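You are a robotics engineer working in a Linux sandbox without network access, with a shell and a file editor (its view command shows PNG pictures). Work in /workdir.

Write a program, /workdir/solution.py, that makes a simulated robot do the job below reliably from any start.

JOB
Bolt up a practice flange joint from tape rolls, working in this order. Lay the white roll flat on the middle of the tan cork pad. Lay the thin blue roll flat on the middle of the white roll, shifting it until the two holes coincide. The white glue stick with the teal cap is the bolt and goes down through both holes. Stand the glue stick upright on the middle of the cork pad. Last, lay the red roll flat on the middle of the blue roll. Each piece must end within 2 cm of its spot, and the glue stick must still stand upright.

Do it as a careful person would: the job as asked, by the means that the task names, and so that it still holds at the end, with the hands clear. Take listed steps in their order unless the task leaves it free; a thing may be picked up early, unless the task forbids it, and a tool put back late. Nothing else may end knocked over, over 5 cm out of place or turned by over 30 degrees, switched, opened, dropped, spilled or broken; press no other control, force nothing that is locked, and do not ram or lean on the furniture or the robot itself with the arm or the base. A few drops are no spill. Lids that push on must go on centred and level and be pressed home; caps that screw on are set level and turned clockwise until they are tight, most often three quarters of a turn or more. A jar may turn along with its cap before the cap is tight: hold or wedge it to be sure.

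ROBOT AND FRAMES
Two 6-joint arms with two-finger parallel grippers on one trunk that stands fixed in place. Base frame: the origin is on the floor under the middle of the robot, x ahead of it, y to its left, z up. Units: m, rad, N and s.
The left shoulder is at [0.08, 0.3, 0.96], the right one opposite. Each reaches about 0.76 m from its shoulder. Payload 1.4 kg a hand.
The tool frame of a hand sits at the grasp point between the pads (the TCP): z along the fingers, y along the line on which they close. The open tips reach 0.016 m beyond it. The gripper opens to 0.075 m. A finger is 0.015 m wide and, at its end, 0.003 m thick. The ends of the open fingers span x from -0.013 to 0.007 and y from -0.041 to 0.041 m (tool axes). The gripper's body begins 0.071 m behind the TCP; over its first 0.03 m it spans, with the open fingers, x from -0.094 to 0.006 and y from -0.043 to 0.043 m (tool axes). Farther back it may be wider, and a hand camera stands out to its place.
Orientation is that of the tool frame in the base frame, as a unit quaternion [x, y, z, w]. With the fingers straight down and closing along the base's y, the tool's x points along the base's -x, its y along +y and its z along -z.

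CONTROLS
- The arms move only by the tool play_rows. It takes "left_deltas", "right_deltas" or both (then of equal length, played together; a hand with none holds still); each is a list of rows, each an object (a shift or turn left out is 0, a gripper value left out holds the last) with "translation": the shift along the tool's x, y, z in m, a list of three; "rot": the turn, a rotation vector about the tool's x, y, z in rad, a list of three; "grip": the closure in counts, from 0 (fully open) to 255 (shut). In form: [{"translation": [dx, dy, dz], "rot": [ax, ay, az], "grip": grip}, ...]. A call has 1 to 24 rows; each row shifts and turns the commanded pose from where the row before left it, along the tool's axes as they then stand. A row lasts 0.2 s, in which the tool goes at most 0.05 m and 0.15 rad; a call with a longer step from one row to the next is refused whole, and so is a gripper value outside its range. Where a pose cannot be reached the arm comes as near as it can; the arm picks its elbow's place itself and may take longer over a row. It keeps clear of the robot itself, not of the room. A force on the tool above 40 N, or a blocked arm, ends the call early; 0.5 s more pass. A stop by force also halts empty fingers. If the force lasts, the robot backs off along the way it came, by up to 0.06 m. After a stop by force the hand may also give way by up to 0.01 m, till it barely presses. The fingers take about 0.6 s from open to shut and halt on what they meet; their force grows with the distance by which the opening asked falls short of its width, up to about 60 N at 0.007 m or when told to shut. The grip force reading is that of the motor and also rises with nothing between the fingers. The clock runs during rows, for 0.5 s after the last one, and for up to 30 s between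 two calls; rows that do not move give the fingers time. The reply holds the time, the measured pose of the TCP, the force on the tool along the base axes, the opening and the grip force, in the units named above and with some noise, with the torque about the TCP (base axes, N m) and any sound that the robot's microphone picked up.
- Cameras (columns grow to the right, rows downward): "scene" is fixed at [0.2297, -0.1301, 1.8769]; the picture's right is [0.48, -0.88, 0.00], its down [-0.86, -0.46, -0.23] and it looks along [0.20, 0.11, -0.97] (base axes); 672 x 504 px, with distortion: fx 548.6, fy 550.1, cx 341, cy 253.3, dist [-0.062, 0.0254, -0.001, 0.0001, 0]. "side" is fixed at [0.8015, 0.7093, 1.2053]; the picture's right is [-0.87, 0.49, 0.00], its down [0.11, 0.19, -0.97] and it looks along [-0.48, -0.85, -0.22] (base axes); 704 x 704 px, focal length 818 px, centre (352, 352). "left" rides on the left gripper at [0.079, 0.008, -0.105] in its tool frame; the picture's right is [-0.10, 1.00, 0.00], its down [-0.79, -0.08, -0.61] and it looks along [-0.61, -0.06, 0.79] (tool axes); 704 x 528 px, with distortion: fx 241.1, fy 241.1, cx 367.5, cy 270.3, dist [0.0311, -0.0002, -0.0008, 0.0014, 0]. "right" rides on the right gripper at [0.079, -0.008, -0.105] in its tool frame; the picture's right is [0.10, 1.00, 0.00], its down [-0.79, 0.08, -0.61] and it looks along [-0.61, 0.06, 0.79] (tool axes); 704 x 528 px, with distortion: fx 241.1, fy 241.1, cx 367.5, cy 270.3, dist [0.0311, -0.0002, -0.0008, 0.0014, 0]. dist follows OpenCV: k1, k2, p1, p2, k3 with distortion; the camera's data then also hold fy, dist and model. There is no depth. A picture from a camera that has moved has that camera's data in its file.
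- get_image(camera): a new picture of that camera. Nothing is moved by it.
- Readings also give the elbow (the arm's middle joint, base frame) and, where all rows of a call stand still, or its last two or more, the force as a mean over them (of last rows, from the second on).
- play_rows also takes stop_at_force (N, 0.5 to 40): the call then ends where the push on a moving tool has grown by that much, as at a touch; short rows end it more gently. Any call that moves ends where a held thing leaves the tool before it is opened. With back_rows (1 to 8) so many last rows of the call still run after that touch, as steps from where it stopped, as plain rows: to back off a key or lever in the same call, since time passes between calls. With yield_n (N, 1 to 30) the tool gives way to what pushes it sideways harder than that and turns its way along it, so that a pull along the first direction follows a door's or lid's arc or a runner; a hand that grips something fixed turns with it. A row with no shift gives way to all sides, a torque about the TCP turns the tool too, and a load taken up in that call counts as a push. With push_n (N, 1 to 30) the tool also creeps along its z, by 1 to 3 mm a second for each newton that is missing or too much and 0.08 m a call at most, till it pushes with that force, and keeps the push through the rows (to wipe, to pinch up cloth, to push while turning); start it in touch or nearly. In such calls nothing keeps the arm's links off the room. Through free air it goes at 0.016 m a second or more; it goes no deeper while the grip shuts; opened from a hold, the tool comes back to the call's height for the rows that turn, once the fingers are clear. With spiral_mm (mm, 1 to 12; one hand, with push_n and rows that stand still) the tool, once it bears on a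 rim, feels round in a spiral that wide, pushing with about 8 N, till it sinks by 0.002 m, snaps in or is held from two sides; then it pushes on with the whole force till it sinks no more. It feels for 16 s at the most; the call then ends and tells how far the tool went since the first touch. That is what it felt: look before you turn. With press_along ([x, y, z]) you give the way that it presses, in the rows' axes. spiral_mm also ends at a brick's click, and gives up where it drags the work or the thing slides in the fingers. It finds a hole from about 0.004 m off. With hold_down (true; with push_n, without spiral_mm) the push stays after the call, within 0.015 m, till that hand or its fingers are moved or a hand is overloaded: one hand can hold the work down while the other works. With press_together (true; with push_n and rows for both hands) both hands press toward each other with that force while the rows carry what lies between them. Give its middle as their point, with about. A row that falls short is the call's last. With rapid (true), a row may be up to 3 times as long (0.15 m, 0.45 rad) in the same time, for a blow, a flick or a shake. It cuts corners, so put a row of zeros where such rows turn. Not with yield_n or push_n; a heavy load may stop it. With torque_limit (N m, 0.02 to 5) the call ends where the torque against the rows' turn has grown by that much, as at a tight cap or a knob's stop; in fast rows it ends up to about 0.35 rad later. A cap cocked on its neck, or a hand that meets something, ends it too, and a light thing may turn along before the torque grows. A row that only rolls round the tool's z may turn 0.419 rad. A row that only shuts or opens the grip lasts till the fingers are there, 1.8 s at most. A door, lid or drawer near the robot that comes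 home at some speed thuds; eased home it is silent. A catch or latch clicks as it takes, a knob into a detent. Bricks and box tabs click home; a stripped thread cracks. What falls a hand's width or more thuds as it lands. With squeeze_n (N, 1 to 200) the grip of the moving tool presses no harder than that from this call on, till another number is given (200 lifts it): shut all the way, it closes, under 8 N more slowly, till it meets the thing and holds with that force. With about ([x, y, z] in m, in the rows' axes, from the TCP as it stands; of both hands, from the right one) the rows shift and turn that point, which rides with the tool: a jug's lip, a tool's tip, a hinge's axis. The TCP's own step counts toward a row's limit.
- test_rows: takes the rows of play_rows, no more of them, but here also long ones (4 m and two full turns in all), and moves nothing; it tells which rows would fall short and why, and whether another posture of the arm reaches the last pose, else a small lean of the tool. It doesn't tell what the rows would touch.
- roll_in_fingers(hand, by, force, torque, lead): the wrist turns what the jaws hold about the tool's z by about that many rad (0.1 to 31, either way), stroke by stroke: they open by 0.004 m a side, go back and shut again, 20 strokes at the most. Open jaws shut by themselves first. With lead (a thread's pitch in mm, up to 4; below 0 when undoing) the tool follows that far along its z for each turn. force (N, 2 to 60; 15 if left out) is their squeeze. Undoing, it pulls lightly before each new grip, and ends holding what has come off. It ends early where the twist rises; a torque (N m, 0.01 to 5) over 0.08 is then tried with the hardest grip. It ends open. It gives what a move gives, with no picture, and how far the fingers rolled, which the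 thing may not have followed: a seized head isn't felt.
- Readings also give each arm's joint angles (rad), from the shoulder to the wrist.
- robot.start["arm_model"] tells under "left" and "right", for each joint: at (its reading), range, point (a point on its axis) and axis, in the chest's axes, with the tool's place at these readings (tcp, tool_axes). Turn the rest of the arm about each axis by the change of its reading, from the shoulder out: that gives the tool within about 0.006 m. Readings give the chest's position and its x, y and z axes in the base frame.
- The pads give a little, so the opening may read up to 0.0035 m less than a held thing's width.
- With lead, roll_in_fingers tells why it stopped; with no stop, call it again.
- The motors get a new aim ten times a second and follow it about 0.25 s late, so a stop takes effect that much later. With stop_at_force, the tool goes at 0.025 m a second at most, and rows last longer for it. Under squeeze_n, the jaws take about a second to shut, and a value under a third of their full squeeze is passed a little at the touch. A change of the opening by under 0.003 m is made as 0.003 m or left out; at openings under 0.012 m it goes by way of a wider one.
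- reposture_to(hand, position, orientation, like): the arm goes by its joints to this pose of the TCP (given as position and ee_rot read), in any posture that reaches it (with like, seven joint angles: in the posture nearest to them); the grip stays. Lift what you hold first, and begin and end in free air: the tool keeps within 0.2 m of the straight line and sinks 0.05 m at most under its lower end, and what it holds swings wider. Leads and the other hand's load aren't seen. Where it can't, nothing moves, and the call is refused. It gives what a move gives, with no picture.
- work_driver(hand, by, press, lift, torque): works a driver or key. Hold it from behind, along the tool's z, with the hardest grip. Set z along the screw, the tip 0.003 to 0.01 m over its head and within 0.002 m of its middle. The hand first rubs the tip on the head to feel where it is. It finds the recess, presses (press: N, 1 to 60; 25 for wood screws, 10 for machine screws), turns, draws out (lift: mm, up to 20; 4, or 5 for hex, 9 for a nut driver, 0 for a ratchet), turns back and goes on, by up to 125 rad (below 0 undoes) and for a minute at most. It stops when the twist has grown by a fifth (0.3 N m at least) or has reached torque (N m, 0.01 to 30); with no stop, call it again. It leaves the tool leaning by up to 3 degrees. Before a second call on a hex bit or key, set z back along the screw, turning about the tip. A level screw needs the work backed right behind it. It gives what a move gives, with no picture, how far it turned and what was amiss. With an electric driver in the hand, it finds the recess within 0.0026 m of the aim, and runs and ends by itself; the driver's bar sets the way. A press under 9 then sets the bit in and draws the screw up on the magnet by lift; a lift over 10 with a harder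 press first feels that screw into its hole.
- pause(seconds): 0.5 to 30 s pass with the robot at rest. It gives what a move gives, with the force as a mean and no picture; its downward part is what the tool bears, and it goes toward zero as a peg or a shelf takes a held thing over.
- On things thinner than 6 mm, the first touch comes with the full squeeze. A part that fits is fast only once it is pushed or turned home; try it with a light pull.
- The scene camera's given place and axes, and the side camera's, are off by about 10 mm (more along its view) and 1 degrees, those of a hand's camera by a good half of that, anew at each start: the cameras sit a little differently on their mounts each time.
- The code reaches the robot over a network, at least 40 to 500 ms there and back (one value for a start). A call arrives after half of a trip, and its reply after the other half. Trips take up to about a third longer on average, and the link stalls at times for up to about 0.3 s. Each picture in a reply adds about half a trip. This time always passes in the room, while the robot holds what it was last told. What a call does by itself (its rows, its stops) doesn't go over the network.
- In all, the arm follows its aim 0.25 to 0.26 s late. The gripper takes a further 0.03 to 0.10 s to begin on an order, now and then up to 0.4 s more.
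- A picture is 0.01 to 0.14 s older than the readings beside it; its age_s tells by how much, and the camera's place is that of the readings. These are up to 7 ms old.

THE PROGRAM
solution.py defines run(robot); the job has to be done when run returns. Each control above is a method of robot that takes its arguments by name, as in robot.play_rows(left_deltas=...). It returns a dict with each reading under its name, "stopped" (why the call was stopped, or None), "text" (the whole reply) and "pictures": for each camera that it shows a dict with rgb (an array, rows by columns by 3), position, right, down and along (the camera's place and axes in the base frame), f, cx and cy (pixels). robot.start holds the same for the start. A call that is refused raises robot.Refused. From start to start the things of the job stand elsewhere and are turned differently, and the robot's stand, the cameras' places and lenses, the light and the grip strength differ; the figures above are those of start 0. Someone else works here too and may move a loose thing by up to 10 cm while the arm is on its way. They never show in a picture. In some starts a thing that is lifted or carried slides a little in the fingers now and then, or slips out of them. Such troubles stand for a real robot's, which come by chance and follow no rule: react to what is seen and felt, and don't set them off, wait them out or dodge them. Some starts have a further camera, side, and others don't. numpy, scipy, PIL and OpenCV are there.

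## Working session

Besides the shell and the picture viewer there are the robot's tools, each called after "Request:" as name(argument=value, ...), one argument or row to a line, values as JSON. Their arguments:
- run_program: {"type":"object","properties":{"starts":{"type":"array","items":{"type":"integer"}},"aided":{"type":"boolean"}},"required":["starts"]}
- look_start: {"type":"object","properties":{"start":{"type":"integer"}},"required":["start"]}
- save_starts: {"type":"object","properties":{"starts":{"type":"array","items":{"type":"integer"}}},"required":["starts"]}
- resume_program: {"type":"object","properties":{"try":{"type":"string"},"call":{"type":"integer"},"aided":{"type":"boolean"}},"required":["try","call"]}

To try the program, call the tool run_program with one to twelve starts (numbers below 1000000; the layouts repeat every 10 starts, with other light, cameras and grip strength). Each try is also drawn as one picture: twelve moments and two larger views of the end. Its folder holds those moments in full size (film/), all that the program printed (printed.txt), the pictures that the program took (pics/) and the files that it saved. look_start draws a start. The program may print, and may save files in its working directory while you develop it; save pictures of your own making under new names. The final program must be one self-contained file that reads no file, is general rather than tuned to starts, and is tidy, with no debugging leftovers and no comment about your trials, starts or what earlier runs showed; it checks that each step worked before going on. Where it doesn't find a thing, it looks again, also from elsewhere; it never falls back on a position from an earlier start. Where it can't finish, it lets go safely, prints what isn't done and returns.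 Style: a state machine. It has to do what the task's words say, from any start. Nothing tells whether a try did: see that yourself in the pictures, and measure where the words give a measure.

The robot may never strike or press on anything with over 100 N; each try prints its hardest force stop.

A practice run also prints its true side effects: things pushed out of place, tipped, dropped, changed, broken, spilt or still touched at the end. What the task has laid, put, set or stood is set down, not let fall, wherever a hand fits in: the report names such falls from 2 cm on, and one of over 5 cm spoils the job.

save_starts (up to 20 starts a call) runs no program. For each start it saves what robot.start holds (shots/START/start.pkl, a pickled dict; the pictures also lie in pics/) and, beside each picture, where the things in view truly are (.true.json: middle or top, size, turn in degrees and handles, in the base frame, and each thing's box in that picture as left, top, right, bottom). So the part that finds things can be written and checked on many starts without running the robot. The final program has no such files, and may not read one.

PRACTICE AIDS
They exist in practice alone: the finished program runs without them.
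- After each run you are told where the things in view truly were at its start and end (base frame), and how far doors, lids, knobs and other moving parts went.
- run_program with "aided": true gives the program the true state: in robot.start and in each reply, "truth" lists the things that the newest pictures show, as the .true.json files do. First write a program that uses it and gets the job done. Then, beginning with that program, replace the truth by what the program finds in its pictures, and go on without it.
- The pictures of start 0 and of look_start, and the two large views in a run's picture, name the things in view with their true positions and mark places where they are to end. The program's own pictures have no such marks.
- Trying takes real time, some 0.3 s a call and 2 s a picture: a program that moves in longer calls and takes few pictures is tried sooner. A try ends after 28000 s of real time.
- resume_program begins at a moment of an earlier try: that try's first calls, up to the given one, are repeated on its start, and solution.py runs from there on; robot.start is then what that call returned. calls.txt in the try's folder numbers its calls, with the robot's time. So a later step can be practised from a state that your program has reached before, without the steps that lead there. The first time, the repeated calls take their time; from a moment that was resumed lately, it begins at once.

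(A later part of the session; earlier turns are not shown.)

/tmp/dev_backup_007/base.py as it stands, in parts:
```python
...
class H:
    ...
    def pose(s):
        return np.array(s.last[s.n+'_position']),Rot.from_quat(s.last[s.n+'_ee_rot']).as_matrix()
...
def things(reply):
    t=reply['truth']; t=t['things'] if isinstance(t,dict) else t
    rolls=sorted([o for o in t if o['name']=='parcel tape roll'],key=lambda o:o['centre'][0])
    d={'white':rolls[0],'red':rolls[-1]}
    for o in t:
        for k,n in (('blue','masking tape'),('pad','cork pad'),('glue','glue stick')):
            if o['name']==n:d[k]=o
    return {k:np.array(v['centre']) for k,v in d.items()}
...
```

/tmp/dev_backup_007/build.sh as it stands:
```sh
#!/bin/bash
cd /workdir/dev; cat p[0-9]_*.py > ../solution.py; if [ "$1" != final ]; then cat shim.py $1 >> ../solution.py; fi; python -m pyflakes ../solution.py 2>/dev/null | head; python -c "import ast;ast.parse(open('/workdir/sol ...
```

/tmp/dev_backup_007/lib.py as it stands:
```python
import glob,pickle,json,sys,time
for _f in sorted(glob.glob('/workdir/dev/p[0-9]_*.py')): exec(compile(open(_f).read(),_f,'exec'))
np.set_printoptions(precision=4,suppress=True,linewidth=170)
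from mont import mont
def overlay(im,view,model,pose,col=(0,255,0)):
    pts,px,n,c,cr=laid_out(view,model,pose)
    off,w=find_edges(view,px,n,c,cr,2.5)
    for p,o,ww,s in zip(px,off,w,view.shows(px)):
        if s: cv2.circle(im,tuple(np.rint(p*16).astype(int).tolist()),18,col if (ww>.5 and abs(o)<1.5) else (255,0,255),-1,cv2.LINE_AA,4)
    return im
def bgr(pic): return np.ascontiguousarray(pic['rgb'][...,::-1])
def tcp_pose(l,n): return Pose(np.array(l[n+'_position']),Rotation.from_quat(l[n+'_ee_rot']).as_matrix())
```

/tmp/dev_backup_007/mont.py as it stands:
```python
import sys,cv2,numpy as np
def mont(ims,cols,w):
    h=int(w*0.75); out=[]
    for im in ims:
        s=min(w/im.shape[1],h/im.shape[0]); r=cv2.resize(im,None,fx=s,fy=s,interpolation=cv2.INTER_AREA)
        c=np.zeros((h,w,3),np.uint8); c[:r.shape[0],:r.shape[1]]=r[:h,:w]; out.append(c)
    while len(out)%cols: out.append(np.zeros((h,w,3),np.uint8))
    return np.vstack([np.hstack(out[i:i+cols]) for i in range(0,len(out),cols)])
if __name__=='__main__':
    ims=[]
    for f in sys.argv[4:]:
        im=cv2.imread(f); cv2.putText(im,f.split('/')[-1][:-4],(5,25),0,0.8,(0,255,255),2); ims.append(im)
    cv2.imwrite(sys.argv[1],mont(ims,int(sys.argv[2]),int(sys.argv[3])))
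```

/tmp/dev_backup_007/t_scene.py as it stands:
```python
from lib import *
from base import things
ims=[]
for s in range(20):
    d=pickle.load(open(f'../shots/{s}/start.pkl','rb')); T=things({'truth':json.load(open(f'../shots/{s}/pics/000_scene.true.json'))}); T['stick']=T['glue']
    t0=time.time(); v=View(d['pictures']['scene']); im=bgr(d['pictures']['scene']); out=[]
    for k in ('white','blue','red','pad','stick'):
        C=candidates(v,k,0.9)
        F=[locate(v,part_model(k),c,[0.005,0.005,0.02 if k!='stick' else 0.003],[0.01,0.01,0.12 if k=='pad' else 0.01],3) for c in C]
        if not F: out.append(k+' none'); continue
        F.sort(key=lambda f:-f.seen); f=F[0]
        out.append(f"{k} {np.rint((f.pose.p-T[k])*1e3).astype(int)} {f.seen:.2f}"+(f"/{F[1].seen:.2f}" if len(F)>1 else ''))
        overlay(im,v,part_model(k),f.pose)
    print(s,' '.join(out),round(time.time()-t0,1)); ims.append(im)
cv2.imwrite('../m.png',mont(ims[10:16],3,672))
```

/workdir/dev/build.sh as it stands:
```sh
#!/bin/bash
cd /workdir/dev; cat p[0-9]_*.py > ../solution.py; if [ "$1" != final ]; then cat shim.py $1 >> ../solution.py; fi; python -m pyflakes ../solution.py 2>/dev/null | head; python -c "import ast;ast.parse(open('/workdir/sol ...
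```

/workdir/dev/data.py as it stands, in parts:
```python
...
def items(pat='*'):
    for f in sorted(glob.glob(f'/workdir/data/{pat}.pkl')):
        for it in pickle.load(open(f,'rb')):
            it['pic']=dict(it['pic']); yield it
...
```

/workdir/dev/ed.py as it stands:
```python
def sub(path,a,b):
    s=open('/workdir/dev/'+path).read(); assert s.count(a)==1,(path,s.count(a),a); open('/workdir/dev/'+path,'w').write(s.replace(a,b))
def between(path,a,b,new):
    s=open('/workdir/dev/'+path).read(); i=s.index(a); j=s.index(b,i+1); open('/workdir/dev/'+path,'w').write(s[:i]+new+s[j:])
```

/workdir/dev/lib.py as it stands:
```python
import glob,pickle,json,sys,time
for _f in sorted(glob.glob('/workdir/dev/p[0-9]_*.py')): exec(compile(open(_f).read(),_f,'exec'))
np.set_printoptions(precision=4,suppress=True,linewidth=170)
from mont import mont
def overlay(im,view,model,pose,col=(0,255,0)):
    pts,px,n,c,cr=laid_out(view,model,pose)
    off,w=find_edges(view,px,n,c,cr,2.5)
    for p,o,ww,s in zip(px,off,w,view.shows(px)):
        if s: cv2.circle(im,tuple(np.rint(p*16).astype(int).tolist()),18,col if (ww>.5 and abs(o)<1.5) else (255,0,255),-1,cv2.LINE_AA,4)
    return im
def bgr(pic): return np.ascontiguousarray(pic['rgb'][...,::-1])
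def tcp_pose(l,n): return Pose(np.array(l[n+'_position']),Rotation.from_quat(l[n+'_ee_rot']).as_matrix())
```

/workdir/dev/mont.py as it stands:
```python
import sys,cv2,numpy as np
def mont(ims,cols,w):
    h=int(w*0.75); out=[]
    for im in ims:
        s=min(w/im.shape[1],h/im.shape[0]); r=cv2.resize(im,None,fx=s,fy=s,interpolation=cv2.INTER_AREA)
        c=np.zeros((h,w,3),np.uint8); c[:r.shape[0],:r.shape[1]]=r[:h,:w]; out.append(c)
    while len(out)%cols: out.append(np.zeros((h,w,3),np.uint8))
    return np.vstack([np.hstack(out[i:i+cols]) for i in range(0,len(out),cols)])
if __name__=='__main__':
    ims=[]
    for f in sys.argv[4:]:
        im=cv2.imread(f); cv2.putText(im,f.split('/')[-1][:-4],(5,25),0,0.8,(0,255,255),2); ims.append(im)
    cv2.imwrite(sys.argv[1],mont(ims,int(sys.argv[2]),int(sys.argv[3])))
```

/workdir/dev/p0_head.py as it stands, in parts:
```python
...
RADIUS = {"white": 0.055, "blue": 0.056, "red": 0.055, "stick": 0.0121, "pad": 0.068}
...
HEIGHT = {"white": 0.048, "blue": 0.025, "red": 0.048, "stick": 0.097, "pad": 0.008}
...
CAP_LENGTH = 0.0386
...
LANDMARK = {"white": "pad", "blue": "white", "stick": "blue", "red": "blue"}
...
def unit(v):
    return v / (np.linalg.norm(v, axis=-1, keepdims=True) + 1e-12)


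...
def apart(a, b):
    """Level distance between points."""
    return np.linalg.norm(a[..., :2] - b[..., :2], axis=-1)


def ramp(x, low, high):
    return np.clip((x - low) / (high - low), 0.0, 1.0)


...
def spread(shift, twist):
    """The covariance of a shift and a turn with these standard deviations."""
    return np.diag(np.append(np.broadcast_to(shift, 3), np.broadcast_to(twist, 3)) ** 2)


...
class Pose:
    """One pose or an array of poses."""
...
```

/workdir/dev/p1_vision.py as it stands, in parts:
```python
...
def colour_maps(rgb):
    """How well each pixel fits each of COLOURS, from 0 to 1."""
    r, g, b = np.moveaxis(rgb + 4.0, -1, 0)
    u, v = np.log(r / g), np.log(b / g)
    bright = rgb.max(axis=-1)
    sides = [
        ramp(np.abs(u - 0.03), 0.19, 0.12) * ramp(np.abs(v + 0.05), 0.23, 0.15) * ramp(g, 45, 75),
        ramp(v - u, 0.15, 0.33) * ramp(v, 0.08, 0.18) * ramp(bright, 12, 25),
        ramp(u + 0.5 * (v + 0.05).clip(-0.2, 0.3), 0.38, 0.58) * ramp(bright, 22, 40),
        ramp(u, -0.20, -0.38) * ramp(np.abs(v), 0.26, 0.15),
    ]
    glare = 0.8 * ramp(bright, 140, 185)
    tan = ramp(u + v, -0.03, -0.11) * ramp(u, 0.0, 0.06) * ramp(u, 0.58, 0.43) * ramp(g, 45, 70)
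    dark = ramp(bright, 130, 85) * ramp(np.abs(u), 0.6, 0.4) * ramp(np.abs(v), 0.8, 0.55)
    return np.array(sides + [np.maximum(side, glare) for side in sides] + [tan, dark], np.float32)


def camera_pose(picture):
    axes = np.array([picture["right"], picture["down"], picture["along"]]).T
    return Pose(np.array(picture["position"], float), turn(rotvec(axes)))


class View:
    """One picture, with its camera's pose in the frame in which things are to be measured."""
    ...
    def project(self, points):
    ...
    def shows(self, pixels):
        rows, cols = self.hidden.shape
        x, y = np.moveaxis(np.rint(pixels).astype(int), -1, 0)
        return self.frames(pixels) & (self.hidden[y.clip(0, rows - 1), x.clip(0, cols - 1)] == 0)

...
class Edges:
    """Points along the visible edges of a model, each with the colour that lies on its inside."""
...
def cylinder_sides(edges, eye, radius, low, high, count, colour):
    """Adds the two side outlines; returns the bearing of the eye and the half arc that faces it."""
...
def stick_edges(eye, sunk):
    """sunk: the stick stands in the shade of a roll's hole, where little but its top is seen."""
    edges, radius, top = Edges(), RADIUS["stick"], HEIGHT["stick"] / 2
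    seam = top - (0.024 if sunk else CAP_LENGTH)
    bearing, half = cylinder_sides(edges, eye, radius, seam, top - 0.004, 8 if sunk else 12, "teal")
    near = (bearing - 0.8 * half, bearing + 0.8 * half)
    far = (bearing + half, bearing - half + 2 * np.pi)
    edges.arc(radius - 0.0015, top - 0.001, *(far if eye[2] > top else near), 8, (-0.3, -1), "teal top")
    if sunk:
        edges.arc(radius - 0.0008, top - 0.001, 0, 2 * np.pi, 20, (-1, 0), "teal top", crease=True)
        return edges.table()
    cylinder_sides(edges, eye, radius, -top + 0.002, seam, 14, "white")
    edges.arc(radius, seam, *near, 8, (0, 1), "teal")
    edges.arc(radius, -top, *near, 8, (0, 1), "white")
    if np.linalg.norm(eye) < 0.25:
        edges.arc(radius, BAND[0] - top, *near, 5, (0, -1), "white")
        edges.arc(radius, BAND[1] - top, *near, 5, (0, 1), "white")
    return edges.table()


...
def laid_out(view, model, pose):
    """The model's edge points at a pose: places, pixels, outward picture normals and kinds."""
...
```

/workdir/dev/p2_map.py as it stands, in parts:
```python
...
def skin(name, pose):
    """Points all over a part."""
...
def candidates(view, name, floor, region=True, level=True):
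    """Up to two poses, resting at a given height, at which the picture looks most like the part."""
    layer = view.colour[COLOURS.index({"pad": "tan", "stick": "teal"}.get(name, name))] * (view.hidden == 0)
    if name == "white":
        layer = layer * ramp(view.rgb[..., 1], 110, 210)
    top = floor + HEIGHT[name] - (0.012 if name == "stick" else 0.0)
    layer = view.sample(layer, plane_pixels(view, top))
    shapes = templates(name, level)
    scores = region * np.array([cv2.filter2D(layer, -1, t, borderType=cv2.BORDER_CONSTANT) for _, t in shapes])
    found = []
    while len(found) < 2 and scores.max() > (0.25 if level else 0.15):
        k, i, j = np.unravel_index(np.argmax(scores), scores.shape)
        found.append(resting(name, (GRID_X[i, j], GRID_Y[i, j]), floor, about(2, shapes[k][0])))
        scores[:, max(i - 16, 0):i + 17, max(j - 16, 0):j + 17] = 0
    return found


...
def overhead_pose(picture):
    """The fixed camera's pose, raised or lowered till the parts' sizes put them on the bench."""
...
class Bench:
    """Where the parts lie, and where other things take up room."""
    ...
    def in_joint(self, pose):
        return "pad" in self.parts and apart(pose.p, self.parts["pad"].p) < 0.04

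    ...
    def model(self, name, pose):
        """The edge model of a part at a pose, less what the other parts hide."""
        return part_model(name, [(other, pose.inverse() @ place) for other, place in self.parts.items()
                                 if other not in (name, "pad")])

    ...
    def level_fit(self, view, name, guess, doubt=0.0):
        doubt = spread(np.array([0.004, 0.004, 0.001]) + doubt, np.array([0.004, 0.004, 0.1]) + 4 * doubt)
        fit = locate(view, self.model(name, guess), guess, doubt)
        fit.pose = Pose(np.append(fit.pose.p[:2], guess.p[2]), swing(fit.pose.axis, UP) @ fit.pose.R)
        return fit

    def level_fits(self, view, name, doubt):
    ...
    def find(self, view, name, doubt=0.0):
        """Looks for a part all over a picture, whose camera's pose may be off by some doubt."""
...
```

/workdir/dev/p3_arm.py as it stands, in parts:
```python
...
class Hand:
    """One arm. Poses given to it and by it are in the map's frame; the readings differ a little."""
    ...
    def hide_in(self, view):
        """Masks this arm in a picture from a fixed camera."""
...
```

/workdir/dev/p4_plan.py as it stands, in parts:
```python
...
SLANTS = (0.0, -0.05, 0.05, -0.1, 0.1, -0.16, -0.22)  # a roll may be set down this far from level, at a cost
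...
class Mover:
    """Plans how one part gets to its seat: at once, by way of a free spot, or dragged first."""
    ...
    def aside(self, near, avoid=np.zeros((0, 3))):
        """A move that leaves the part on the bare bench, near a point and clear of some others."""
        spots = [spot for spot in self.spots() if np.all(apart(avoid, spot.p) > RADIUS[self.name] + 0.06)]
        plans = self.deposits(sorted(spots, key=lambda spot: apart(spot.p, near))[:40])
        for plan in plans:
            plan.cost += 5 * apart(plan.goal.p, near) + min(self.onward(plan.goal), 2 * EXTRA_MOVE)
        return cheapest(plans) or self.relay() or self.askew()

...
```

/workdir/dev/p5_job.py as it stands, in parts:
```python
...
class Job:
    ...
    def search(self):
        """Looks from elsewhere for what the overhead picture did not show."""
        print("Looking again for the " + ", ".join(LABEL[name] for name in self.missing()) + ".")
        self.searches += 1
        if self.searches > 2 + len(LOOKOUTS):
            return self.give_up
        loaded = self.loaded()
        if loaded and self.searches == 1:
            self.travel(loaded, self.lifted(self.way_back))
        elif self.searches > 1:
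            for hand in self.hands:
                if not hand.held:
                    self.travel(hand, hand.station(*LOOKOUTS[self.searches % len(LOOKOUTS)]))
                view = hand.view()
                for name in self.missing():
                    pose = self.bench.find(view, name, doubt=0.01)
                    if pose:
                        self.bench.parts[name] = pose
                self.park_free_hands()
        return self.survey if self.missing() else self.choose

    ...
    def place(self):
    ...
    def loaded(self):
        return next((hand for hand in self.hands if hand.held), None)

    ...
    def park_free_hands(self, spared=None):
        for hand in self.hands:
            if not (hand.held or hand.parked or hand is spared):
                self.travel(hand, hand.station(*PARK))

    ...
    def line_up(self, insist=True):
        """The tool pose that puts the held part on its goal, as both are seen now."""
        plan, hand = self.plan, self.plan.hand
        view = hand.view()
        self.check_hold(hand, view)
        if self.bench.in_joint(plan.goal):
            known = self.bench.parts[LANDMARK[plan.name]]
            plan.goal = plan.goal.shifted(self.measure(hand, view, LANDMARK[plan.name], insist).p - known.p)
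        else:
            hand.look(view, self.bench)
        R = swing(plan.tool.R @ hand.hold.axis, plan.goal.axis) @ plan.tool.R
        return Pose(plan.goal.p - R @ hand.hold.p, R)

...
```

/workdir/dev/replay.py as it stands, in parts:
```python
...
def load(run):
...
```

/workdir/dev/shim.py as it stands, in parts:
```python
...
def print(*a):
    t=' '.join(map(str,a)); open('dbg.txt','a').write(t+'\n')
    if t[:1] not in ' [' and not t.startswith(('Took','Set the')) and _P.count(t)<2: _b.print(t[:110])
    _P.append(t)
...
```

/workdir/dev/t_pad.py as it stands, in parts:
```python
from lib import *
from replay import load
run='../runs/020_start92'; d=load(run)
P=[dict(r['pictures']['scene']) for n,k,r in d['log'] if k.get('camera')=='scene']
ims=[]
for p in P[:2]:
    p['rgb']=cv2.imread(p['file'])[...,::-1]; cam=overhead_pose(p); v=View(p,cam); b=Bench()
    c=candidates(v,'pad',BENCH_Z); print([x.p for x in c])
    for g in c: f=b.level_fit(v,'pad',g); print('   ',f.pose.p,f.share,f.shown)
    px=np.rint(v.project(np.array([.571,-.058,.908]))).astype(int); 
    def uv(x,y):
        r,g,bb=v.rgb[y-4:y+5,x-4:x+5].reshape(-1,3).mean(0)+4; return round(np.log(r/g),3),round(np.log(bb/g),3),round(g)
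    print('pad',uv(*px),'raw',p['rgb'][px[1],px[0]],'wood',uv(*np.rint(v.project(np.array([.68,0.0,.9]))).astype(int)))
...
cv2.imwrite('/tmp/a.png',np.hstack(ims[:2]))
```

View /tmp/a.png

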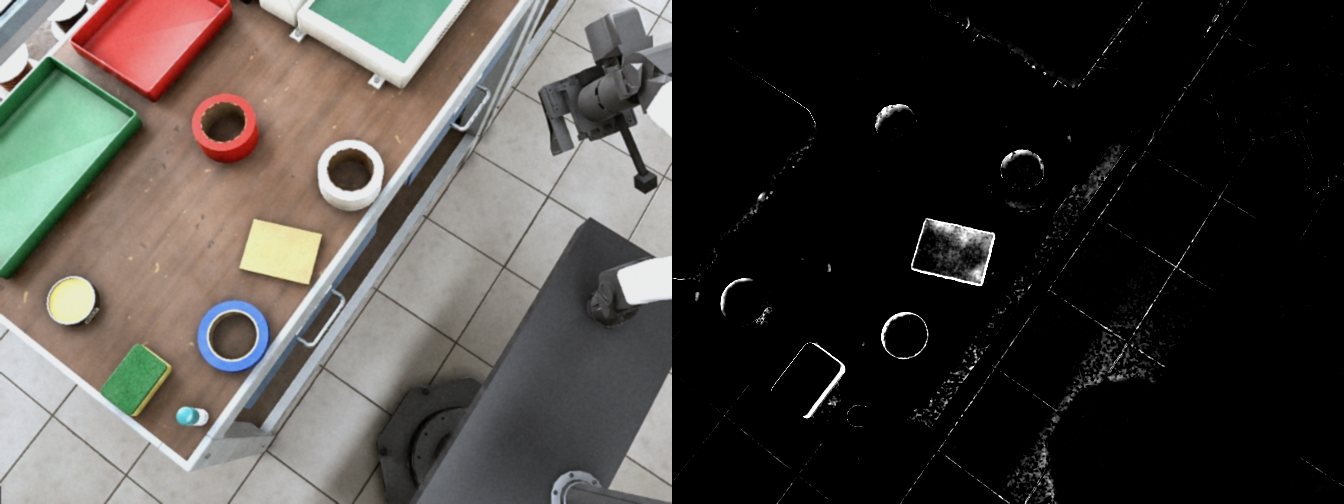

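Request:
save_starts(
  starts=[300,301,302,303,304,305,306,307,308,309,310,311,312,313,314,315,316,317,318,319],
)

```text
shots/300: start.pkl, pics/000_scene.true.json, pics/000_right.true.json, pics/000_left.true.json, pics/000_side.true.json
shots/301: start.pkl, pics/000_scene.true.json, pics/000_right.true.json, pics/000_left.true.json, pics/000_side.true.json
shots/302: start.pkl, pics/000_scene.true.json, pics/000_right.true.json, pics/000_left.true.json, pics/000_side.true.json
shots/303: start.pkl, pics/000_scene.true.json, pics/000_right.true.json, pics/000_left.true.json, pics/000_side.true.json
shots/304: start.pkl, pics/000_scene.true.json, pics/000_right.true.json, pics/000_left.true.json, pics/000_side.true.json
shots/305: start.pkl, pics/000_scene.true.json, pics/000_right.true.json, pics/000_left.true.json, pics/000_side.true.json
shots/306: start.pkl, pics/000_scene.true.json, pics/000_right.true.json, pics/000_left.true.json, pics/000_side.true.json
shots/307: start.pkl, pics/000_scene.true.json, pics/000_right.true.json, pics/000_left.true.json, pics/000_side.true.json
shots/308: start.pkl, pics/000_scene.true.json, pics/000_right.true.json, pics/000_left.true.json, pics/000_side.true.json
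shots/309: start.pkl, pics/000_scene.true.json, pics/000_right.true.json, pics/000_left.true.json, pics/000_side.true.json
shots/310: start.pkl, pics/000_scene.true.json, pics/000_right.true.json, pics/000_left.true.json, pics/000_side.true.json
shots/311: start.pkl, pics/000_scene.true.json, pics/000_right.true.json, pics/000_left.true.json, pics/000_side.true.json
shots/312: start.pkl, pics/000_scene.true.json, pics/000_right.true.json, pics/000_left.true.json, pics/000_side.true.json
shots/313: start.pkl, pics/000_scene.true.json, pics/000_right.true.json, pics/000_left.true.json, pics/000_side.true.json
shots/314: start.pkl, pics/000_scene.true.json, pics/000_right.true.json, pics/000_left.true.json, pics/000_side.true.json
shots/315: start.pkl, pics/000_scene.true.json, pics/000_right.true.json, pics/000_left.true.json, pics/000_side.true.json
shots/316: start.pkl, pics/000_scene.true.json, pics/000_right.true.json, pics/000_left.true.json, pics/000_side.true.json
shots/317: start.pkl, pics/000_scene.true.json, pics/000_right.true.json, pics/000_left.true.json, pics/000_side.true.json
shots/318: start.pkl, pics/000_scene.true.json, pics/000_right.true.json, pics/000_left.true.json, pics/000_side.true.json
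shots/319: start.pkl, pics/000_scene.true.json, pics/000_right.true.json, pics/000_left.true.json, pics/000_side.true.json
```

```bash
cd /workdir/dev && cat t_scene.py; sed -n '/def things/,/^def [a-z]/p' base.py | head -30
```

```text
from lib import *
from base import things
import lib
for s in sys.argv[1:]:
    d=pickle.load(open(f'../shots/{s}/start.pkl','rb')); T=things({'truth':json.load(open(f'../shots/{s}/pics/000_scene.true.json'))}); T['stick']=T.pop('glue')
    t0=time.time(); p=d['pictures']['scene']; v=View(p,overhead_pose(p)); b=Bench(); out=[]; sh={}
    _c=lib.convincing
    def conv(name,f): sh.setdefault(name,[]).append(round(f.share,2)); return _c(name,f)
    lib.convincing=conv
    for k in ('red','stick','blue','white','pad'):
        f=b.find(v,k)
        if f: b.parts[k]=f
    lib.convincing=_c
    E={k:f.p-T[k] for k,f in b.parts.items()}; m=np.median(list(E.values()),axis=0)
    print(s,' '.join(f"{k} {int(np.linalg.norm(E[k]-m)*1e3) if k in E else 'MISSING'} {[float(x) for x in sh.get(k,[])]}" for k in T),round(time.time()-t0,1),flush=True)
def things(reply):
    t=reply['truth']; t=t['things'] if isinstance(t,dict) else t
    rolls=sorted([o for o in t if o['name']=='parcel tape roll'],key=lambda o:o['centre'][0])
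    d={'white':rolls[0],'red':rolls[-1]}
    for o in t:
        for k,n in (('blue','masking tape'),('pad','cork pad'),('glue','glue stick')):
            if o['name']==n:d[k]=o
    return {k:np.array(v['centre']) for k,v in d.items()}
def save():
```

```bash
cd /workdir/dev && cat > t_light.py <<'E'
"""t_light.py PART NPARTS [gains]: overhead detection on all saved starts at several exposures."""
from lib import *
from base import things
import os,lib
S=sorted(int(x) for x in os.listdir('../shots'))[int(sys.argv[1])::int(sys.argv[2])]
gains=[float(x) for x in sys.argv[3:]]
for s in S:
    d=pickle.load(open(f'../shots/{s}/start.pkl','rb')); T=things({'truth':json.load(open(f'../shots/{s}/pics/000_scene.true.json'))}); T['stick']=T.pop('glue',None)
    p0=d['pictures']['scene']; v=View(p0,camera_pose(p0)); x,y=np.rint(v.project(T['pad'])).astype(int); raw=p0['rgb'][y-3:y+4,x-3:x+4].reshape(-1,3).mean(0).round()
    class R: start=d
    hands=[Hand(R,n) for n in('left','right')]
    row=[]
    for gain in gains:
        p=dict(p0,rgb=np.clip(p0['rgb']*gain,0,255).astype(np.uint8)); v=View(p,overhead_pose(p)); b=Bench(); sh={}
        _c=lib.convincing
        def conv(name,f): sh[name]=max(sh.get(name,0),f.share); return _c(name,f)
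        lib.convincing=conv
        for k in ('red','stick','blue','white','pad'):
            f=b.find(v,k)
            if f: b.parts[k]=f
        lib.convincing=_c
        E={k:f.p-T[k] for k,f in b.parts.items() if T.get(k) is not None}; m=np.median(list(E.values()),axis=0)
        for h in hands: h.doubt*=0.01; h.hide_in(v)
        seen={k:v.shows(v.project(skin(k,Pose(c,np.eye(3))))).mean()>.95 for k,c in T.items() if c is not None}
        bad=[f"{k}:{'MISS' if k not in E else int(np.linalg.norm(E[k]-m)*1e3)}/{sh.get(k,0):.2f}" for k in seen if seen[k] and (k not in E or np.linalg.norm(E[k]-m)>.007 or not b.parts[k].level or sh[k]<{'stick':.55,'pad':.8}.get(k,.65))]
        if bad: row.append(f'x{gain} '+' '.join(bad))
    print(s,raw,' | '.join(row),flush=True)
E
(OMP_NUM_THREADS=1 timeout 560 python t_light.py 0 2 0.75 1 1.25 > /tmp/a.txt 2>&1 & OMP_NUM_THREADS=1 timeout 560 python t_light.py 1 2 0.75 1 1.25 > /tmp/b.txt 2>&1; wait); cat /tmp/a.txt /tmp/b.txt | sort -n | cut -c1-200
```

```text
0 [255. 227. 165.] x1.25 pad:MISS/0.00
1 [229. 205. 146.] x0.75 red:8/0.99 stick:5/0.55 | x1.0 red:8/0.99 stick:5/0.54 | x1.25 red:7/1.00 pad:MISS/0.00 stick:5/0.55
2 [245. 213. 153.] x1.25 pad:MISS/0.00
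3 [249. 213. 152.] x1.25 pad:MISS/0.00
4 [209. 179. 113.] 
5 [203. 170. 109.] x1.25 stick:11/0.65
6 [189. 160. 105.] 
7 [218. 193. 143.] x1.25 pad:MISS/0.00
8 [213. 185. 135.] 
9 [234. 206. 154.] x1.25 pad:MISS/0.00
10 [218. 191. 129.] x1.25 pad:MISS/0.54
11 [244. 220. 172.] x1.25 pad:MISS/0.00
12 [243. 216. 155.] x1.25 pad:MISS/0.00 stick:11/0.70
13 [219. 181. 112.] x1.25 pad:MISS/0.00
14 [204. 170. 112.] 
15 [193. 162. 110.] 
16 [226. 202. 145.] x1.25 pad:MISS/0.00
17 [195. 167. 105.] 
18 [234. 207. 151.] x1.25 pad:MISS/0.00
19 [212. 184. 126.] 
100 [225. 206. 158.] x1.25 pad:MISS/0.00
101 [235. 197. 128.] x1.25 pad:MISS/0.00
102 [234. 197. 128.] x1.25 pad:MISS/0.00
103 [229. 199. 135.] x1.25 pad:MISS/0.00
104 [204. 177. 123.] 
105 [213. 187. 125.] 
106 [232. 188. 125.] x1.25 pad:MISS/0.00
107 [227. 194. 136.] x1.25 pad:MISS/0.00
108 [228. 197. 134.] x0.75 stick:12/0.87 | x1.0 stick:12/0.88 | x1.25 pad:MISS/0.00
109 [224. 201. 151.] x1.25 pad:MISS/0.00
110 [213. 185. 130.] 
111 [230. 197. 135.] x1.25 pad:MISS/0.00 stick:7/0.79
112 [217. 199. 150.] x0.75 stick:10/0.71 | x1.0 stick:10/0.71 | x1.25 pad:MISS/0.00 stick:10/0.75
113 [241. 199. 135.] x0.75 red:10/0.94 | x1.0 red:10/0.93 | x1.25 red:10/0.83 pad:MISS/0.00
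114 [200. 171. 114.] 
115 [196. 173. 117.] 
116 [220. 186. 114.] x1.25 pad:MISS/0.59
117 [233. 209. 154.] x1.25 pad:MISS/0.00
118 [204. 170. 110.] x0.75 stick:7/0.69 | x1.0 stick:7/0.68 | x1.25 stick:7/0.69
119 [214. 190. 141.] 
300 [255. 213. 141.] x1.25 pad:MISS/0.00
301 [255. 225. 153.] x1.0 stick:7/0.85 | x1.25 pad:MISS/0.00 stick:7/0.78
302 [204. 188. 135.] 
303 [235. 206. 151.] x1.25 pad:MISS/0.00
304 [234. 209. 152.] x1.25 pad:MISS/0.00
305 [242. 205. 135.] x1.25 pad:MISS/0.00
306 [237. 204. 138.] x1.25 pad:MISS/0.00
307 [238. 215. 164.] x1.25 pad:MISS/0.00
308 [223. 196. 138.] x1.25 pad:MISS/0.44
309 [212. 180. 124.] 
310 [254. 213. 133.] x1.25 pad:MISS/0.00
311 [216. 194. 135.] 
312 [201. 174. 119.] 
313 [233. 210. 159.] x1.25 pad:MISS/0.00
314 [195. 175. 125.] 
315 [203. 168. 109.] x0.75 stick:6/0.54 | x1.0 stick:6/0.53 | x1.25 red:7/0.71 stick:8/0.54
316 [213. 179. 115.] 
317 [223. 189. 136.] x1.25 pad:MISS/0.00 stick:12/0.70
318 [221. 195. 144.] x1.25 pad:MISS/0.00
319 [230. 195. 132.] x0.75 stick:11/0.83 | x1.0 stick:11/0.85 | x1.25 pad:MISS/0.00 stick:10/0.85
```

```bash
cd /workdir/dev && python - <<'E'
from ed import sub
sub('p1_vision.py','''    tan = ramp(u + v, -0.03, -0.11) * ramp(u, 0.0, 0.06) * ramp(u, 0.58, 0.43) * ramp(g, 45, 70)
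''','''    lost_red = 0.1 * ramp(bright / bright.max(), 0.88, 0.96)  # overexposed cork turns yellow
    tan = ramp(u + v, -0.03, -0.11) * ramp(u + lost_red, 0.0, 0.06) * ramp(u, 0.58, 0.43) * ramp(g, 45, 70)
''')
E
OMP_NUM_THREADS=1 python t_pad.py
(OMP_NUM_THREADS=1 timeout 560 python t_light.py 0 2 0.6 1.1 1.25 > /tmp/a.txt 2>&1 & OMP_NUM_THREADS=1 timeout 560 python t_light.py 1 2 0.6 1.1 1.25 > /tmp/b.txt 2>&1; wait); cat /tmp/a.txt /tmp/b.txt | sort -n | grep x | cut -c1-200
```

```text
[array([ 0.57  , -0.0575,  0.904 ]), array([0.7875, 0.2025, 0.904 ])]
    [ 0.5705 -0.0582  0.904 ] 1.0 96
    [0.7848 0.2019 0.904 ] 0.1500164252407132 96
pad (np.float32(0.013), np.float32(-0.282), 237) raw [255 233 152] wood (np.float32(0.154), np.float32(-0.106), 142)
[array([ 0.57  , -0.0575,  0.904 ]), array([0.7875, 0.2025, 0.904 ])]
    [ 0.5705 -0.0582  0.904 ] 1.0 96
    [0.7845 0.2018 0.904 ] 0.1595105792979242 96
pad (np.float32(0.012), np.float32(-0.281), 237) raw [252 231 147] wood (np.float32(0.151), np.float32(-0.104), 144)
1 [229. 205. 146.] x0.6 red:8/0.99 stick:5/0.54 | x1.1 red:8/0.99 stick:5/0.55 | x1.25 red:8/0.99 stick:5/0.55
2 [245. 213. 153.] x1.25 pad:0/0.74
3 [249. 213. 152.] x1.25 pad:MISS/0.62
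5 [203. 170. 109.] x1.25 stick:11/0.65
12 [243. 216. 155.] x1.25 stick:12/0.72
108 [228. 197. 134.] x0.6 stick:13/0.88 | x1.1 stick:12/0.90 | x1.25 stick:14/0.74
111 [230. 197. 135.] x1.1 stick:8/0.80 | x1.25 stick:9/0.82
112 [217. 199. 150.] x0.6 stick:10/0.79 | x1.1 stick:10/0.72 | x1.25 stick:10/0.71
113 [241. 199. 135.] x0.6 white:7/0.95 red:12/0.89 pad:0/0.75 | x1.1 red:10/0.91 | x1.25 red:10/0.85 pad:0/0.75
118 [204. 170. 110.] x0.6 stick:7/0.70 | x1.1 stick:7/0.69 | x1.25 stick:7/0.69
301 [255. 225. 153.] x1.1 stick:7/0.83 | x1.25 stick:7/0.75
304 [234. 209. 152.] x1.1 stick:8/0.73 | x1.25 stick:8/0.74
315 [203. 168. 109.] x0.6 stick:6/0.53 | x1.1 red:7/0.76 stick:6/0.53 | x1.25 red:7/0.71 stick:8/0.54
317 [223. 189. 136.] x1.25 stick:12/0.87
319 [230. 195. 132.] x0.6 stick:11/0.83 | x1.1 stick:11/0.84 | x1.25 stick:13/0.76
```

```bash
cd /workdir/dev && cat > t_st.py <<'E'
from lib import *
from base import things
ims=[]
for s in sys.argv[1:]:
    d=pickle.load(open(f'../shots/{s}/start.pkl','rb')); T=things({'truth':json.load(open(f'../shots/{s}/pics/000_scene.true.json'))}); T['stick']=T.pop('glue',None)
    p=d['pictures']['scene']; v=View(p,overhead_pose(p)); b=Bench()
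    for k in ('red','stick','blue','white','pad'):
        f=b.find(v,k)
        if f: b.parts[k]=f
    print(s,{k:np.rint((f.p-T[k])*1e3).astype(int).tolist() for k,f in b.parts.items()},np.degrees(b.parts['stick'].lean))
    x,y=np.rint(v.project(b.parts['stick'].p)).astype(int); im=cv2.copyMakeBorder(bgr(p),40,40,40,40,0); a=cv2.resize(im[y:y+80,x:x+80],None,fx=3,fy=3,interpolation=cv2.INTER_CUBIC); o=a.copy()
    pts,px,n,c,cr=laid_out(v,b.model('stick',b.parts['stick']),b.parts['stick'])
    for q in px: cv2.circle(o,tuple(np.rint((q-[x,y]+40.5)*3).astype(int).tolist()),1,(0,0,255),-1)
    ims.append(np.vstack([a,o]))
cv2.imwrite('/tmp/a.png',np.hstack(ims))
E
OMP_NUM_THREADS=1 python t_st.py 108 112 319 315 1
```

```text
108 {'red': [0, -3, 0], 'stick': [0, -15, 1], 'blue': [4, -3, 0], 'white': [0, 0, 0], 'pad': [2, -1, 0]} 1.7075472925031877e-06
112 {'red': [-9, 28, 0], 'stick': [-14, 14, 1], 'blue': [-15, 25, 0], 'white': [-7, 23, 0], 'pad': [-11, 24, 0]} 0.0
319 {'red': [6, 13, 0], 'stick': [13, 4, 1], 'blue': [13, 16, 0], 'white': [6, 17, 0], 'pad': [10, 16, 0]} 0.0
315 {'red': [-8, 8, 0], 'stick': [2, 2, 1], 'blue': [-1, 3, 0], 'white': [-5, 9, 0], 'pad': [-2, 7, 0]} 0.0
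1 {'red': [12, -1, 0], 'stick': [-1, -5, 1], 'blue': [0, -2, 0], 'white': [8, -6, 0], 'pad': [4, -4, 0]} 1.9090959104164224e-06
```

View /tmp/a.png

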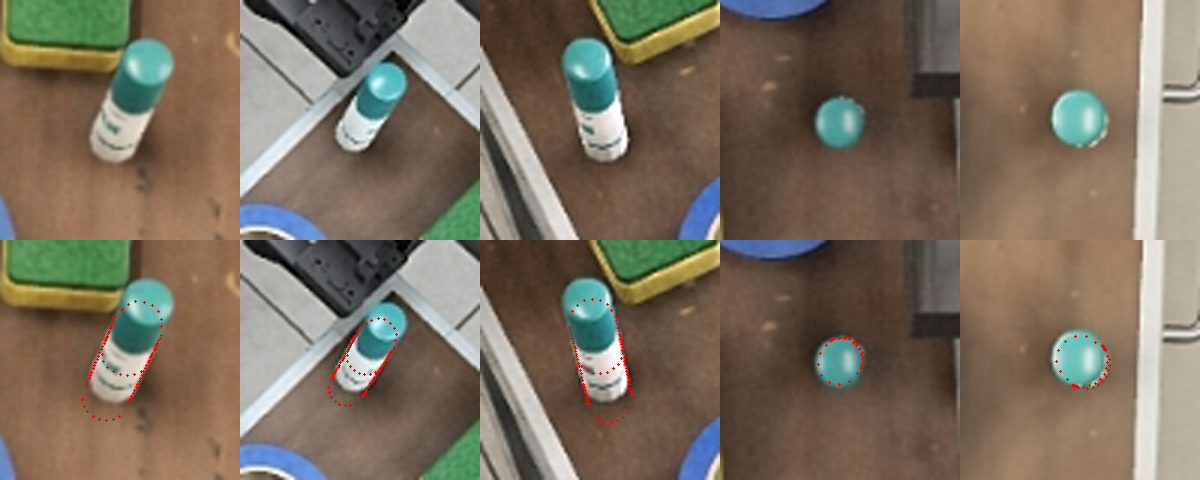

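```bash
cd /workdir/dev && cat > t_st2.py <<'E'
from lib import *
from base import things
import os,lib
out=[]
for s in sorted(int(x) for x in os.listdir('../shots')):
    d=pickle.load(open(f'../shots/{s}/start.pkl','rb')); T=things({'truth':json.load(open(f'../shots/{s}/pics/000_scene.true.json'))}); T['stick']=T.pop('glue',None)
    if T['stick'] is None: continue
    p=d['pictures']['scene']; v=View(p,overhead_pose(p)); b=Bench()
    class R: start=d
    for n in('left','right'): h=Hand(R,n); h.doubt*=0.01; h.hide_in(v)
    if v.shows(v.project(skin('stick',Pose(T['stick'],np.eye(3))))).mean()<.9: continue
    bl=b.find(v,'blue'); wh=b.find(v,'white')
    if bl is None or wh is None: continue
    ref=bl.p-T['blue']; ref=ref+(ref-(wh.p-T['white']))*np.clip((T['stick']-T['blue'])[1]/(T['blue']-T['white'])[1],0,1)
    fs=b.level_fits(v,'stick',0.0); f=max(fs,key=lambda f:f.merit); e=f.pose.p-T['stick']-ref; ray=unit((f.pose.p-v.camera.p)*[1,1,0])
    out.append((s,apart(f.pose.p,v.camera.p)/.95,e@ray*1e3,np.linalg.norm(e[:2])*1e3,f.share))
out=np.array(sorted(out,key=lambda r:r[1]))
print(' | '.join(f'{int(r[0])} {r[1]:.2f} {r[2]:.0f} {r[4]:.2f}' for r in out)); print('rms',np.sqrt(np.mean(out[:,3]**2)),'max',out[:,3].max(),'min share',out[:,4].min(),out[:,4].mean())
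E
OMP_NUM_THREADS=1 python t_st2.py
python - <<'E'
from ed import sub
sub('p2_map.py','''    top = floor + HEIGHT[name] - (0.012 if name == "stick" else 0.0)''','''    top = floor + HEIGHT[name] - (CAP_LENGTH / 2 if name == "stick" else 0.0)''')
sub('p2_map.py','''        doubt = spread(np.array([0.004, 0.004, 0.001]) + doubt,''','''        shift = 0.007 if name == "stick" else 0.004
        doubt = spread(np.array([shift, shift, 0.001]) + doubt,''')
sub('p1_vision.py','''    """sunk: the stick stands in the shade of a roll's hole, where little but its top is seen."""
    edges, radius, top = Edges(), RADIUS["stick"], HEIGHT["stick"] / 2
    seam = top - (0.024 if sunk else CAP_LENGTH)
    bearing, half = cylinder_sides(edges, eye, radius, seam, top - 0.004, 8 if sunk else 12, "teal")
''','''    """Little but the top is seen from straight above, or when the stick is sunk in the shade of a roll's hole."""
    edges, radius, top = Edges(), RADIUS["stick"], HEIGHT["stick"] / 2
    top_only = sunk or np.hypot(eye[0], eye[1]) < 0.12 * eye[2]
    seam = top - (0.024 if top_only else CAP_LENGTH)
    bearing, half = cylinder_sides(edges, eye, radius, seam, top - 0.004, 8 if top_only else 12, "teal")
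''')
sub('p1_vision.py','''    if sunk:
        edges.arc''','''    if top_only:
        edges.arc''')
E
OMP_NUM_THREADS=1 python t_st2.py
```

```text
315 0.03 1 0.53 | 1 0.04 0 0.49 | 302 0.07 -0 0.56 | 118 0.11 -3 0.60 | 16 0.11 6 0.61 | 4 0.11 1 0.57 | 8 0.11 -0 0.62 | 309 0.12 1 0.63 | 119 0.12 -3 0.63 | 106 0.13 1 0.68 | 305 0.13 0 0.62 | 9 0.14 -0 0.56 | 311 0.14 -2 0.60 | 103 0.15 0 0.69 | 306 0.15 -1 0.65 | 316 0.16 5 0.68 | 7 0.17 4 0.68 | 312 0.18 0 0.68 | 14 0.19 -3 0.74 | 313 0.22 2 0.76 | 6 0.22 -2 0.73 | 15 0.23 -1 0.78 | 3 0.23 -1 0.76 | 114 0.24 -1 0.71 | 19 0.25 -3 0.77 | 13 0.25 0 0.73 | 303 0.27 1 0.72 | 117 0.27 0 0.68 | 113 0.27 -1 0.82 | 17 0.30 -0 0.78 | 18 0.30 -1 0.78 | 109 0.30 -1 0.76 | 11 0.31 -3 0.83 | 107 0.31 -1 0.80 | 116 0.33 -3 0.79 | 101 0.35 -0 0.83 | 307 0.36 0 0.71 | 301 0.36 -9 0.65 | 308 0.36 0 0.84 | 12 0.37 0 0.77 | 104 0.37 -0 0.88 | 102 0.38 -1 0.89 | 115 0.39 -1 0.85 | 111 0.39 -1 0.82 | 112 0.43 832 0.22 | 105 0.44 -0 0.82 | 108 0.46 -13 0.54 | 318 0.48 -1 0.91 | 317 0.49 -4 0.91 | 5 0.49 1 0.65 | 304 0.50 -11 0.71 | 319 0.51 -11 0.60 | 314 0.53 -9 0.65 | 2 0.90 862 0.30
rms 172.4942078014631 max 947.7807702761396 min share 0.21703927634824 0.6956981487513668
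315 0.03 2 0.98 | 1 0.04 2 0.97 | 302 0.07 0 1.00 | 118 0.11 -2 1.00 | 16 0.11 7 0.92 | 4 0.11 1 0.88 | 8 0.11 -0 0.62 | 309 0.12 1 0.97 | 119 0.12 -3 0.63 | 106 0.13 1 0.68 | 305 0.13 1 0.59 | 9 0.14 -0 0.56 | 311 0.14 -1 0.58 | 103 0.15 1 0.68 | 306 0.15 -1 0.66 | 316 0.16 5 0.68 | 7 0.17 4 0.68 | 312 0.18 0 0.66 | 14 0.19 -3 0.74 | 313 0.22 2 0.76 | 6 0.22 -2 0.73 | 15 0.23 -0 0.78 | 3 0.23 -1 0.75 | 114 0.24 -0 0.70 | 19 0.25 -3 0.76 | 13 0.25 1 0.71 | 303 0.27 1 0.73 | 117 0.27 1 0.68 | 113 0.27 -0 0.79 | 17 0.30 0 0.78 | 18 0.30 -1 0.76 | 109 0.30 -1 0.75 | 11 0.32 -1 0.82 | 107 0.32 1 0.83 | 116 0.33 -2 0.79 | 101 0.35 -0 0.83 | 307 0.36 1 0.69 | 308 0.36 1 0.85 | 301 0.37 1 0.86 | 12 0.37 -1 0.78 | 104 0.38 1 0.85 | 102 0.39 0 0.88 | 115 0.39 -1 0.84 | 111 0.40 1 0.85 | 112 0.43 837 0.24 | 105 0.44 0 0.80 | 108 0.48 -1 0.89 | 318 0.48 -0 0.90 | 317 0.49 -2 0.88 | 5 0.49 1 0.65 | 304 0.51 -1 0.88 | 319 0.52 1 0.91 | 314 0.54 1 0.84 | 2 0.90 863 0.30
rms 173.00157620727583 max 948.2669616203071 min share 0.24176944004776468 0.7647547250237664
```

```bash
cd /workdir/dev && python - <<'E'
from ed import sub
sub('p1_vision.py','< 0.12 * eye[2]','< 0.17 * eye[2]')
sub('p5_job.py','''        loaded = self.loaded()
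        if loaded:
            self.plan = Mover(self.bench, self.hands, loaded.held).aside(loaded.pose.p) or self.way_back
            self.place()
        self.park_free_hands()
''','''        loaded = self.loaded()
        plans = (Mover(self.bench, self.hands, loaded.held).aside(loaded.pose.p), self.way_back) if loaded else ()
        for plan in plans:
            if plan and loaded.held:
                self.plan = plan
                self.place()
        self.park_free_hands()
''')
sub('p5_job.py','''        if self.bench.in_joint(plan.goal):
            known = self.bench.parts[LANDMARK[plan.name]]
            plan.goal''','''        known = self.bench.parts.get(LANDMARK[plan.name])
        if known and self.bench.in_joint(plan.goal):
            plan.goal''')
E
./build.sh && awk 'length>120 {print FILENAME":"FNR": "length}' p[0-9]_*.py; OMP_NUM_THREADS=1 python t_st2.py | cut -c1-420
```

```text
315 0.03 2 0.98 | 1 0.04 2 0.97 | 302 0.07 0 1.00 | 118 0.11 -2 1.00 | 16 0.11 7 0.92 | 4 0.11 1 0.88 | 8 0.12 0 1.00 | 309 0.12 1 0.97 | 119 0.12 -2 0.95 | 106 0.13 2 1.00 | 305 0.13 0 1.00 | 9 0.14 1 0.90 | 311 0.14 -3 0.94 | 103 0.15 2 0.95 | 306 0.15 -1 0.99 | 316 0.16 4 1.00 | 7 0.17 4 0.68 | 312 0.18 0 0.66 | 14 0.19 -3 0.74 | 313 0.22 2 0.76 | 6 0.22 -2 0.73 | 15 0.23 -0 0.78 | 3 0.23 -1 0.75 | 114 0.24 -0 0.7
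rms 173.0019657818932 max 948.2669616203071 min share 0.24176944004776468 0.8211842512674657
```

```bash
cd /workdir/dev && cat > slant.py <<'E'


_setting=Mover.setting
def setting(self,hand,goal,grips,slants):
    if slants is SLANTS:
        a,c=_setting(self,hand,goal,grips,(-0.22,)); return a,c-11.6
    return _setting(self,hand,goal,grips,slants)
Mover.setting=setting
E
./build.sh slant.py
```

```text
(no output)
```

Request:
run_program(
  starts=[4,9,3],
)

```text
start 4: the program ran to its end; ended at 226 s after 148 calls; force stops 0; side effects: none; picture: runs/022_start4/film.png
truly, at the start (base frame, m): parcel tape roll middle [0.586, -0.178, 0.924], turned 121.0 degrees; cork pad middle [0.601, 0.007, 0.904], turned 89.0 degrees; masking tape middle [0.663, 0.162, 0.912], turned -108.0 degrees; glue stick middle [0.561, 0.235, 0.948], turned -24.0 degrees; parcel tape roll middle [0.756, -0.242, 0.924], turned -137.0 degrees; wax sponge middle [0.68, 0.296, 0.916]; care cards drawer middle [0.692, -0.51, 0.755], slid to 0.0 (shut 0.0, open 0.32); swing tags drawer middle [0.692, 0.03, 0.755], slid to 0.0 (shut 0.0, open 0.32)
truly, at the end (base frame, m): parcel tape roll middle [0.61, 0.006, 0.932], turned 144.0 degrees; cork pad middle [0.601, 0.007, 0.904], turned 89.0 degrees; masking tape middle [0.61, 0.007, 0.968], turned -109.0 degrees; glue stick middle [0.603, 0.004, 0.956], turned -54.0 degrees; parcel tape roll middle [0.612, 0.008, 1.005], turned -115.0 degrees; wax sponge middle [0.68, 0.296, 0.916]
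truly, parts that move: care cards drawer slides from 0 (shut) to 320 (open) mm: 0 at the start, 0 to 0 on the way, 0 at the end; swing tags drawer slides from 0 (shut) to 320 (open) mm: 0 at the start, 0 to 0 on the way, 0 at the end; sensitivity dial turns from 0 (shut) to 70 (open) degrees: -0 at the start, -0 to -0 on the way, -0 at the end
Drew the red roll nearer.
The joint is done.

start 9: the program ran to its end; ended at 263 s after 153 calls; force stops 0; side effects: none; picture: runs/022_start9/film.png
truly, at the start (base frame, m): parcel tape roll middle [0.58, -0.184, 0.924], turned 180.0 degrees; cork pad middle [0.621, -0.025, 0.904], turned 174.0 degrees; masking tape middle [0.634, 0.104, 0.912], turned -91.0 degrees; glue stick middle [0.58, 0.218, 0.948], turned -74.0 degrees; parcel tape roll middle [0.813, -0.176, 0.924], turned -53.0 degrees; wax sponge middle [0.641, 0.3, 0.916]; care cards drawer middle [0.692, -0.46, 0.755], slid to 0.0 (shut 0.0, open 0.32); swing tags drawer middle [0.692, 0.08, 0.755], slid to 0.0 (shut 0.0, open 0.32)
truly, at the end (base frame, m): parcel tape roll middle [0.621, -0.02, 0.932], turned -178.0 degrees; cork pad middle [0.621, -0.025, 0.904], turned 174.0 degrees; masking tape middle [0.624, -0.023, 0.968], turned -87.0 degrees; glue stick middle [0.624, -0.026, 0.956], turned -94.0 degrees; parcel tape roll middle [0.63, -0.02, 1.005], turned -12.0 degrees; wax sponge middle [0.641, 0.3, 0.916]
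truly, parts that move: care cards drawer slides from 0 (shut) to 320 (open) mm: 0 at the start, 0 to 0 on the way, 0 at the end; swing tags drawer slides from 0 (shut) to 320 (open) mm: 0 at the start, 0 to 0 on the way, 0 at the end; sensitivity dial turns from 0 (shut) to 70 (open) degrees: -0 at the start, -0 to -0 on the way, -0 at the end
Drew the red roll nearer.
The joint is done.

start 3: the program ran to its end; ended at 317 s after 171 calls; force stops 0; side effects: none; picture: runs/022_start3/film.png
truly, at the start (base frame, m): parcel tape roll middle [0.547, -0.286, 0.924], turned -84.0 degrees; cork pad middle [0.644, -0.109, 0.904], turned -84.0 degrees; masking tape middle [0.653, 0.066, 0.912], turned 155.0 degrees; glue stick middle [0.54, 0.02, 0.948], turned 16.0 degrees; parcel tape roll middle [0.815, -0.302, 0.924], turned -142.0 degrees; wax sponge middle [0.63, 0.211, 0.916]; swing tags drawer middle [0.642, 0.03, 0.755], slid to 0.0 (shut 0.0, open 0.32); open wax tin middle [0.8, 0.26, 0.908], turned -180.0 degrees; care cards drawer middle [0.642, -0.51, 0.755], slid to 0.0 (shut 0.0, open 0.32)
truly, at the end (base frame, m): parcel tape roll middle [0.642, -0.11, 0.932], turned -28.0 degrees; cork pad middle [0.644, -0.109, 0.904], turned -84.0 degrees; masking tape middle [0.645, -0.112, 0.968], turned 138.0 degrees; glue stick middle [0.647, -0.108, 0.956], turned 5.0 degrees; parcel tape roll middle [0.649, -0.113, 1.005], turned -119.0 degrees; wax sponge middle [0.63, 0.211, 0.916]
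truly, parts that move: swing tags drawer slides from 0 (shut) to 320 (open) mm: 0 at the start, 0 to 0 on the way, 0 at the end; care cards drawer slides from 0 (shut) to 320 (open) mm: 0 at the start, 0 to 0 on the way, 0 at the end; sensitivity dial turns from 0 (shut) to 70 (open) degrees: -0 at the start, -0 to -0 on the way, -0 at the end; needle detector switch turns from -7 (shut) to 7 (open) degrees: -7 at the start, -7 to -7 on the way, -7 at the end
Trouble: the right arm stopped: stopped in row 4 (right hand): the held thing left the tool; the commanded pos
The white roll has slipped out of the fingers.
Drew the blue roll nearer.
Drew the red roll nearer.
The joint is done.
```

```bash
cd /workdir/dev && printf '\n\nMOST_MOVES=3\n' > quit.py && ./build.sh quit.py
```

```text
(no output)
```

Request:
run_program(
  starts=[2],
)

```text
start 2: the program ran to its end; ended at 107 s after 74 calls; force stops 0; side effects: none; picture: runs/023_start2/film.png
truly, at the start (base frame, m): parcel tape roll middle [0.548, -0.228, 0.924], turned -84.0 degrees; cork pad middle [0.57, -0.055, 0.904], turned 21.0 degrees; masking tape middle [0.546, 0.103, 0.912], turned -25.0 degrees; glue stick middle [0.515, 0.234, 0.948], turned 90.0 degrees; parcel tape roll middle [0.779, -0.178, 0.924], turned 170.0 degrees; wax sponge middle [0.63, 0.246, 0.916]; care cards drawer middle [0.642, -0.56, 0.755], slid to 0.0 (shut 0.0, open 0.32); swing tags drawer middle [0.642, -0.02, 0.755], slid to 0.0 (shut 0.0, open 0.32); open wax tin middle [0.8, 0.21, 0.908], turned -180.0 degrees
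truly, at the end (base frame, m): parcel tape roll middle [0.572, -0.056, 0.932], turned -55.0 degrees; cork pad middle [0.57, -0.055, 0.904], turned 21.0 degrees; masking tape middle [0.55, 0.107, 0.912], turned -28.0 degrees; glue stick middle [0.515, 0.234, 0.948], turned 90.0 degrees; parcel tape roll middle [0.779, -0.178, 0.924], turned 170.0 degrees; wax sponge middle [0.63, 0.246, 0.916]
truly, parts that move: care cards drawer slides from 0 (shut) to 320 (open) mm: 0 at the start, 0 to 0 on the way, 0 at the end; swing tags drawer slides from 0 (shut) to 320 (open) mm: 0 at the start, 0 to 0 on the way, 0 at the end
Not in place: blue roll, glue stick, red roll.
```

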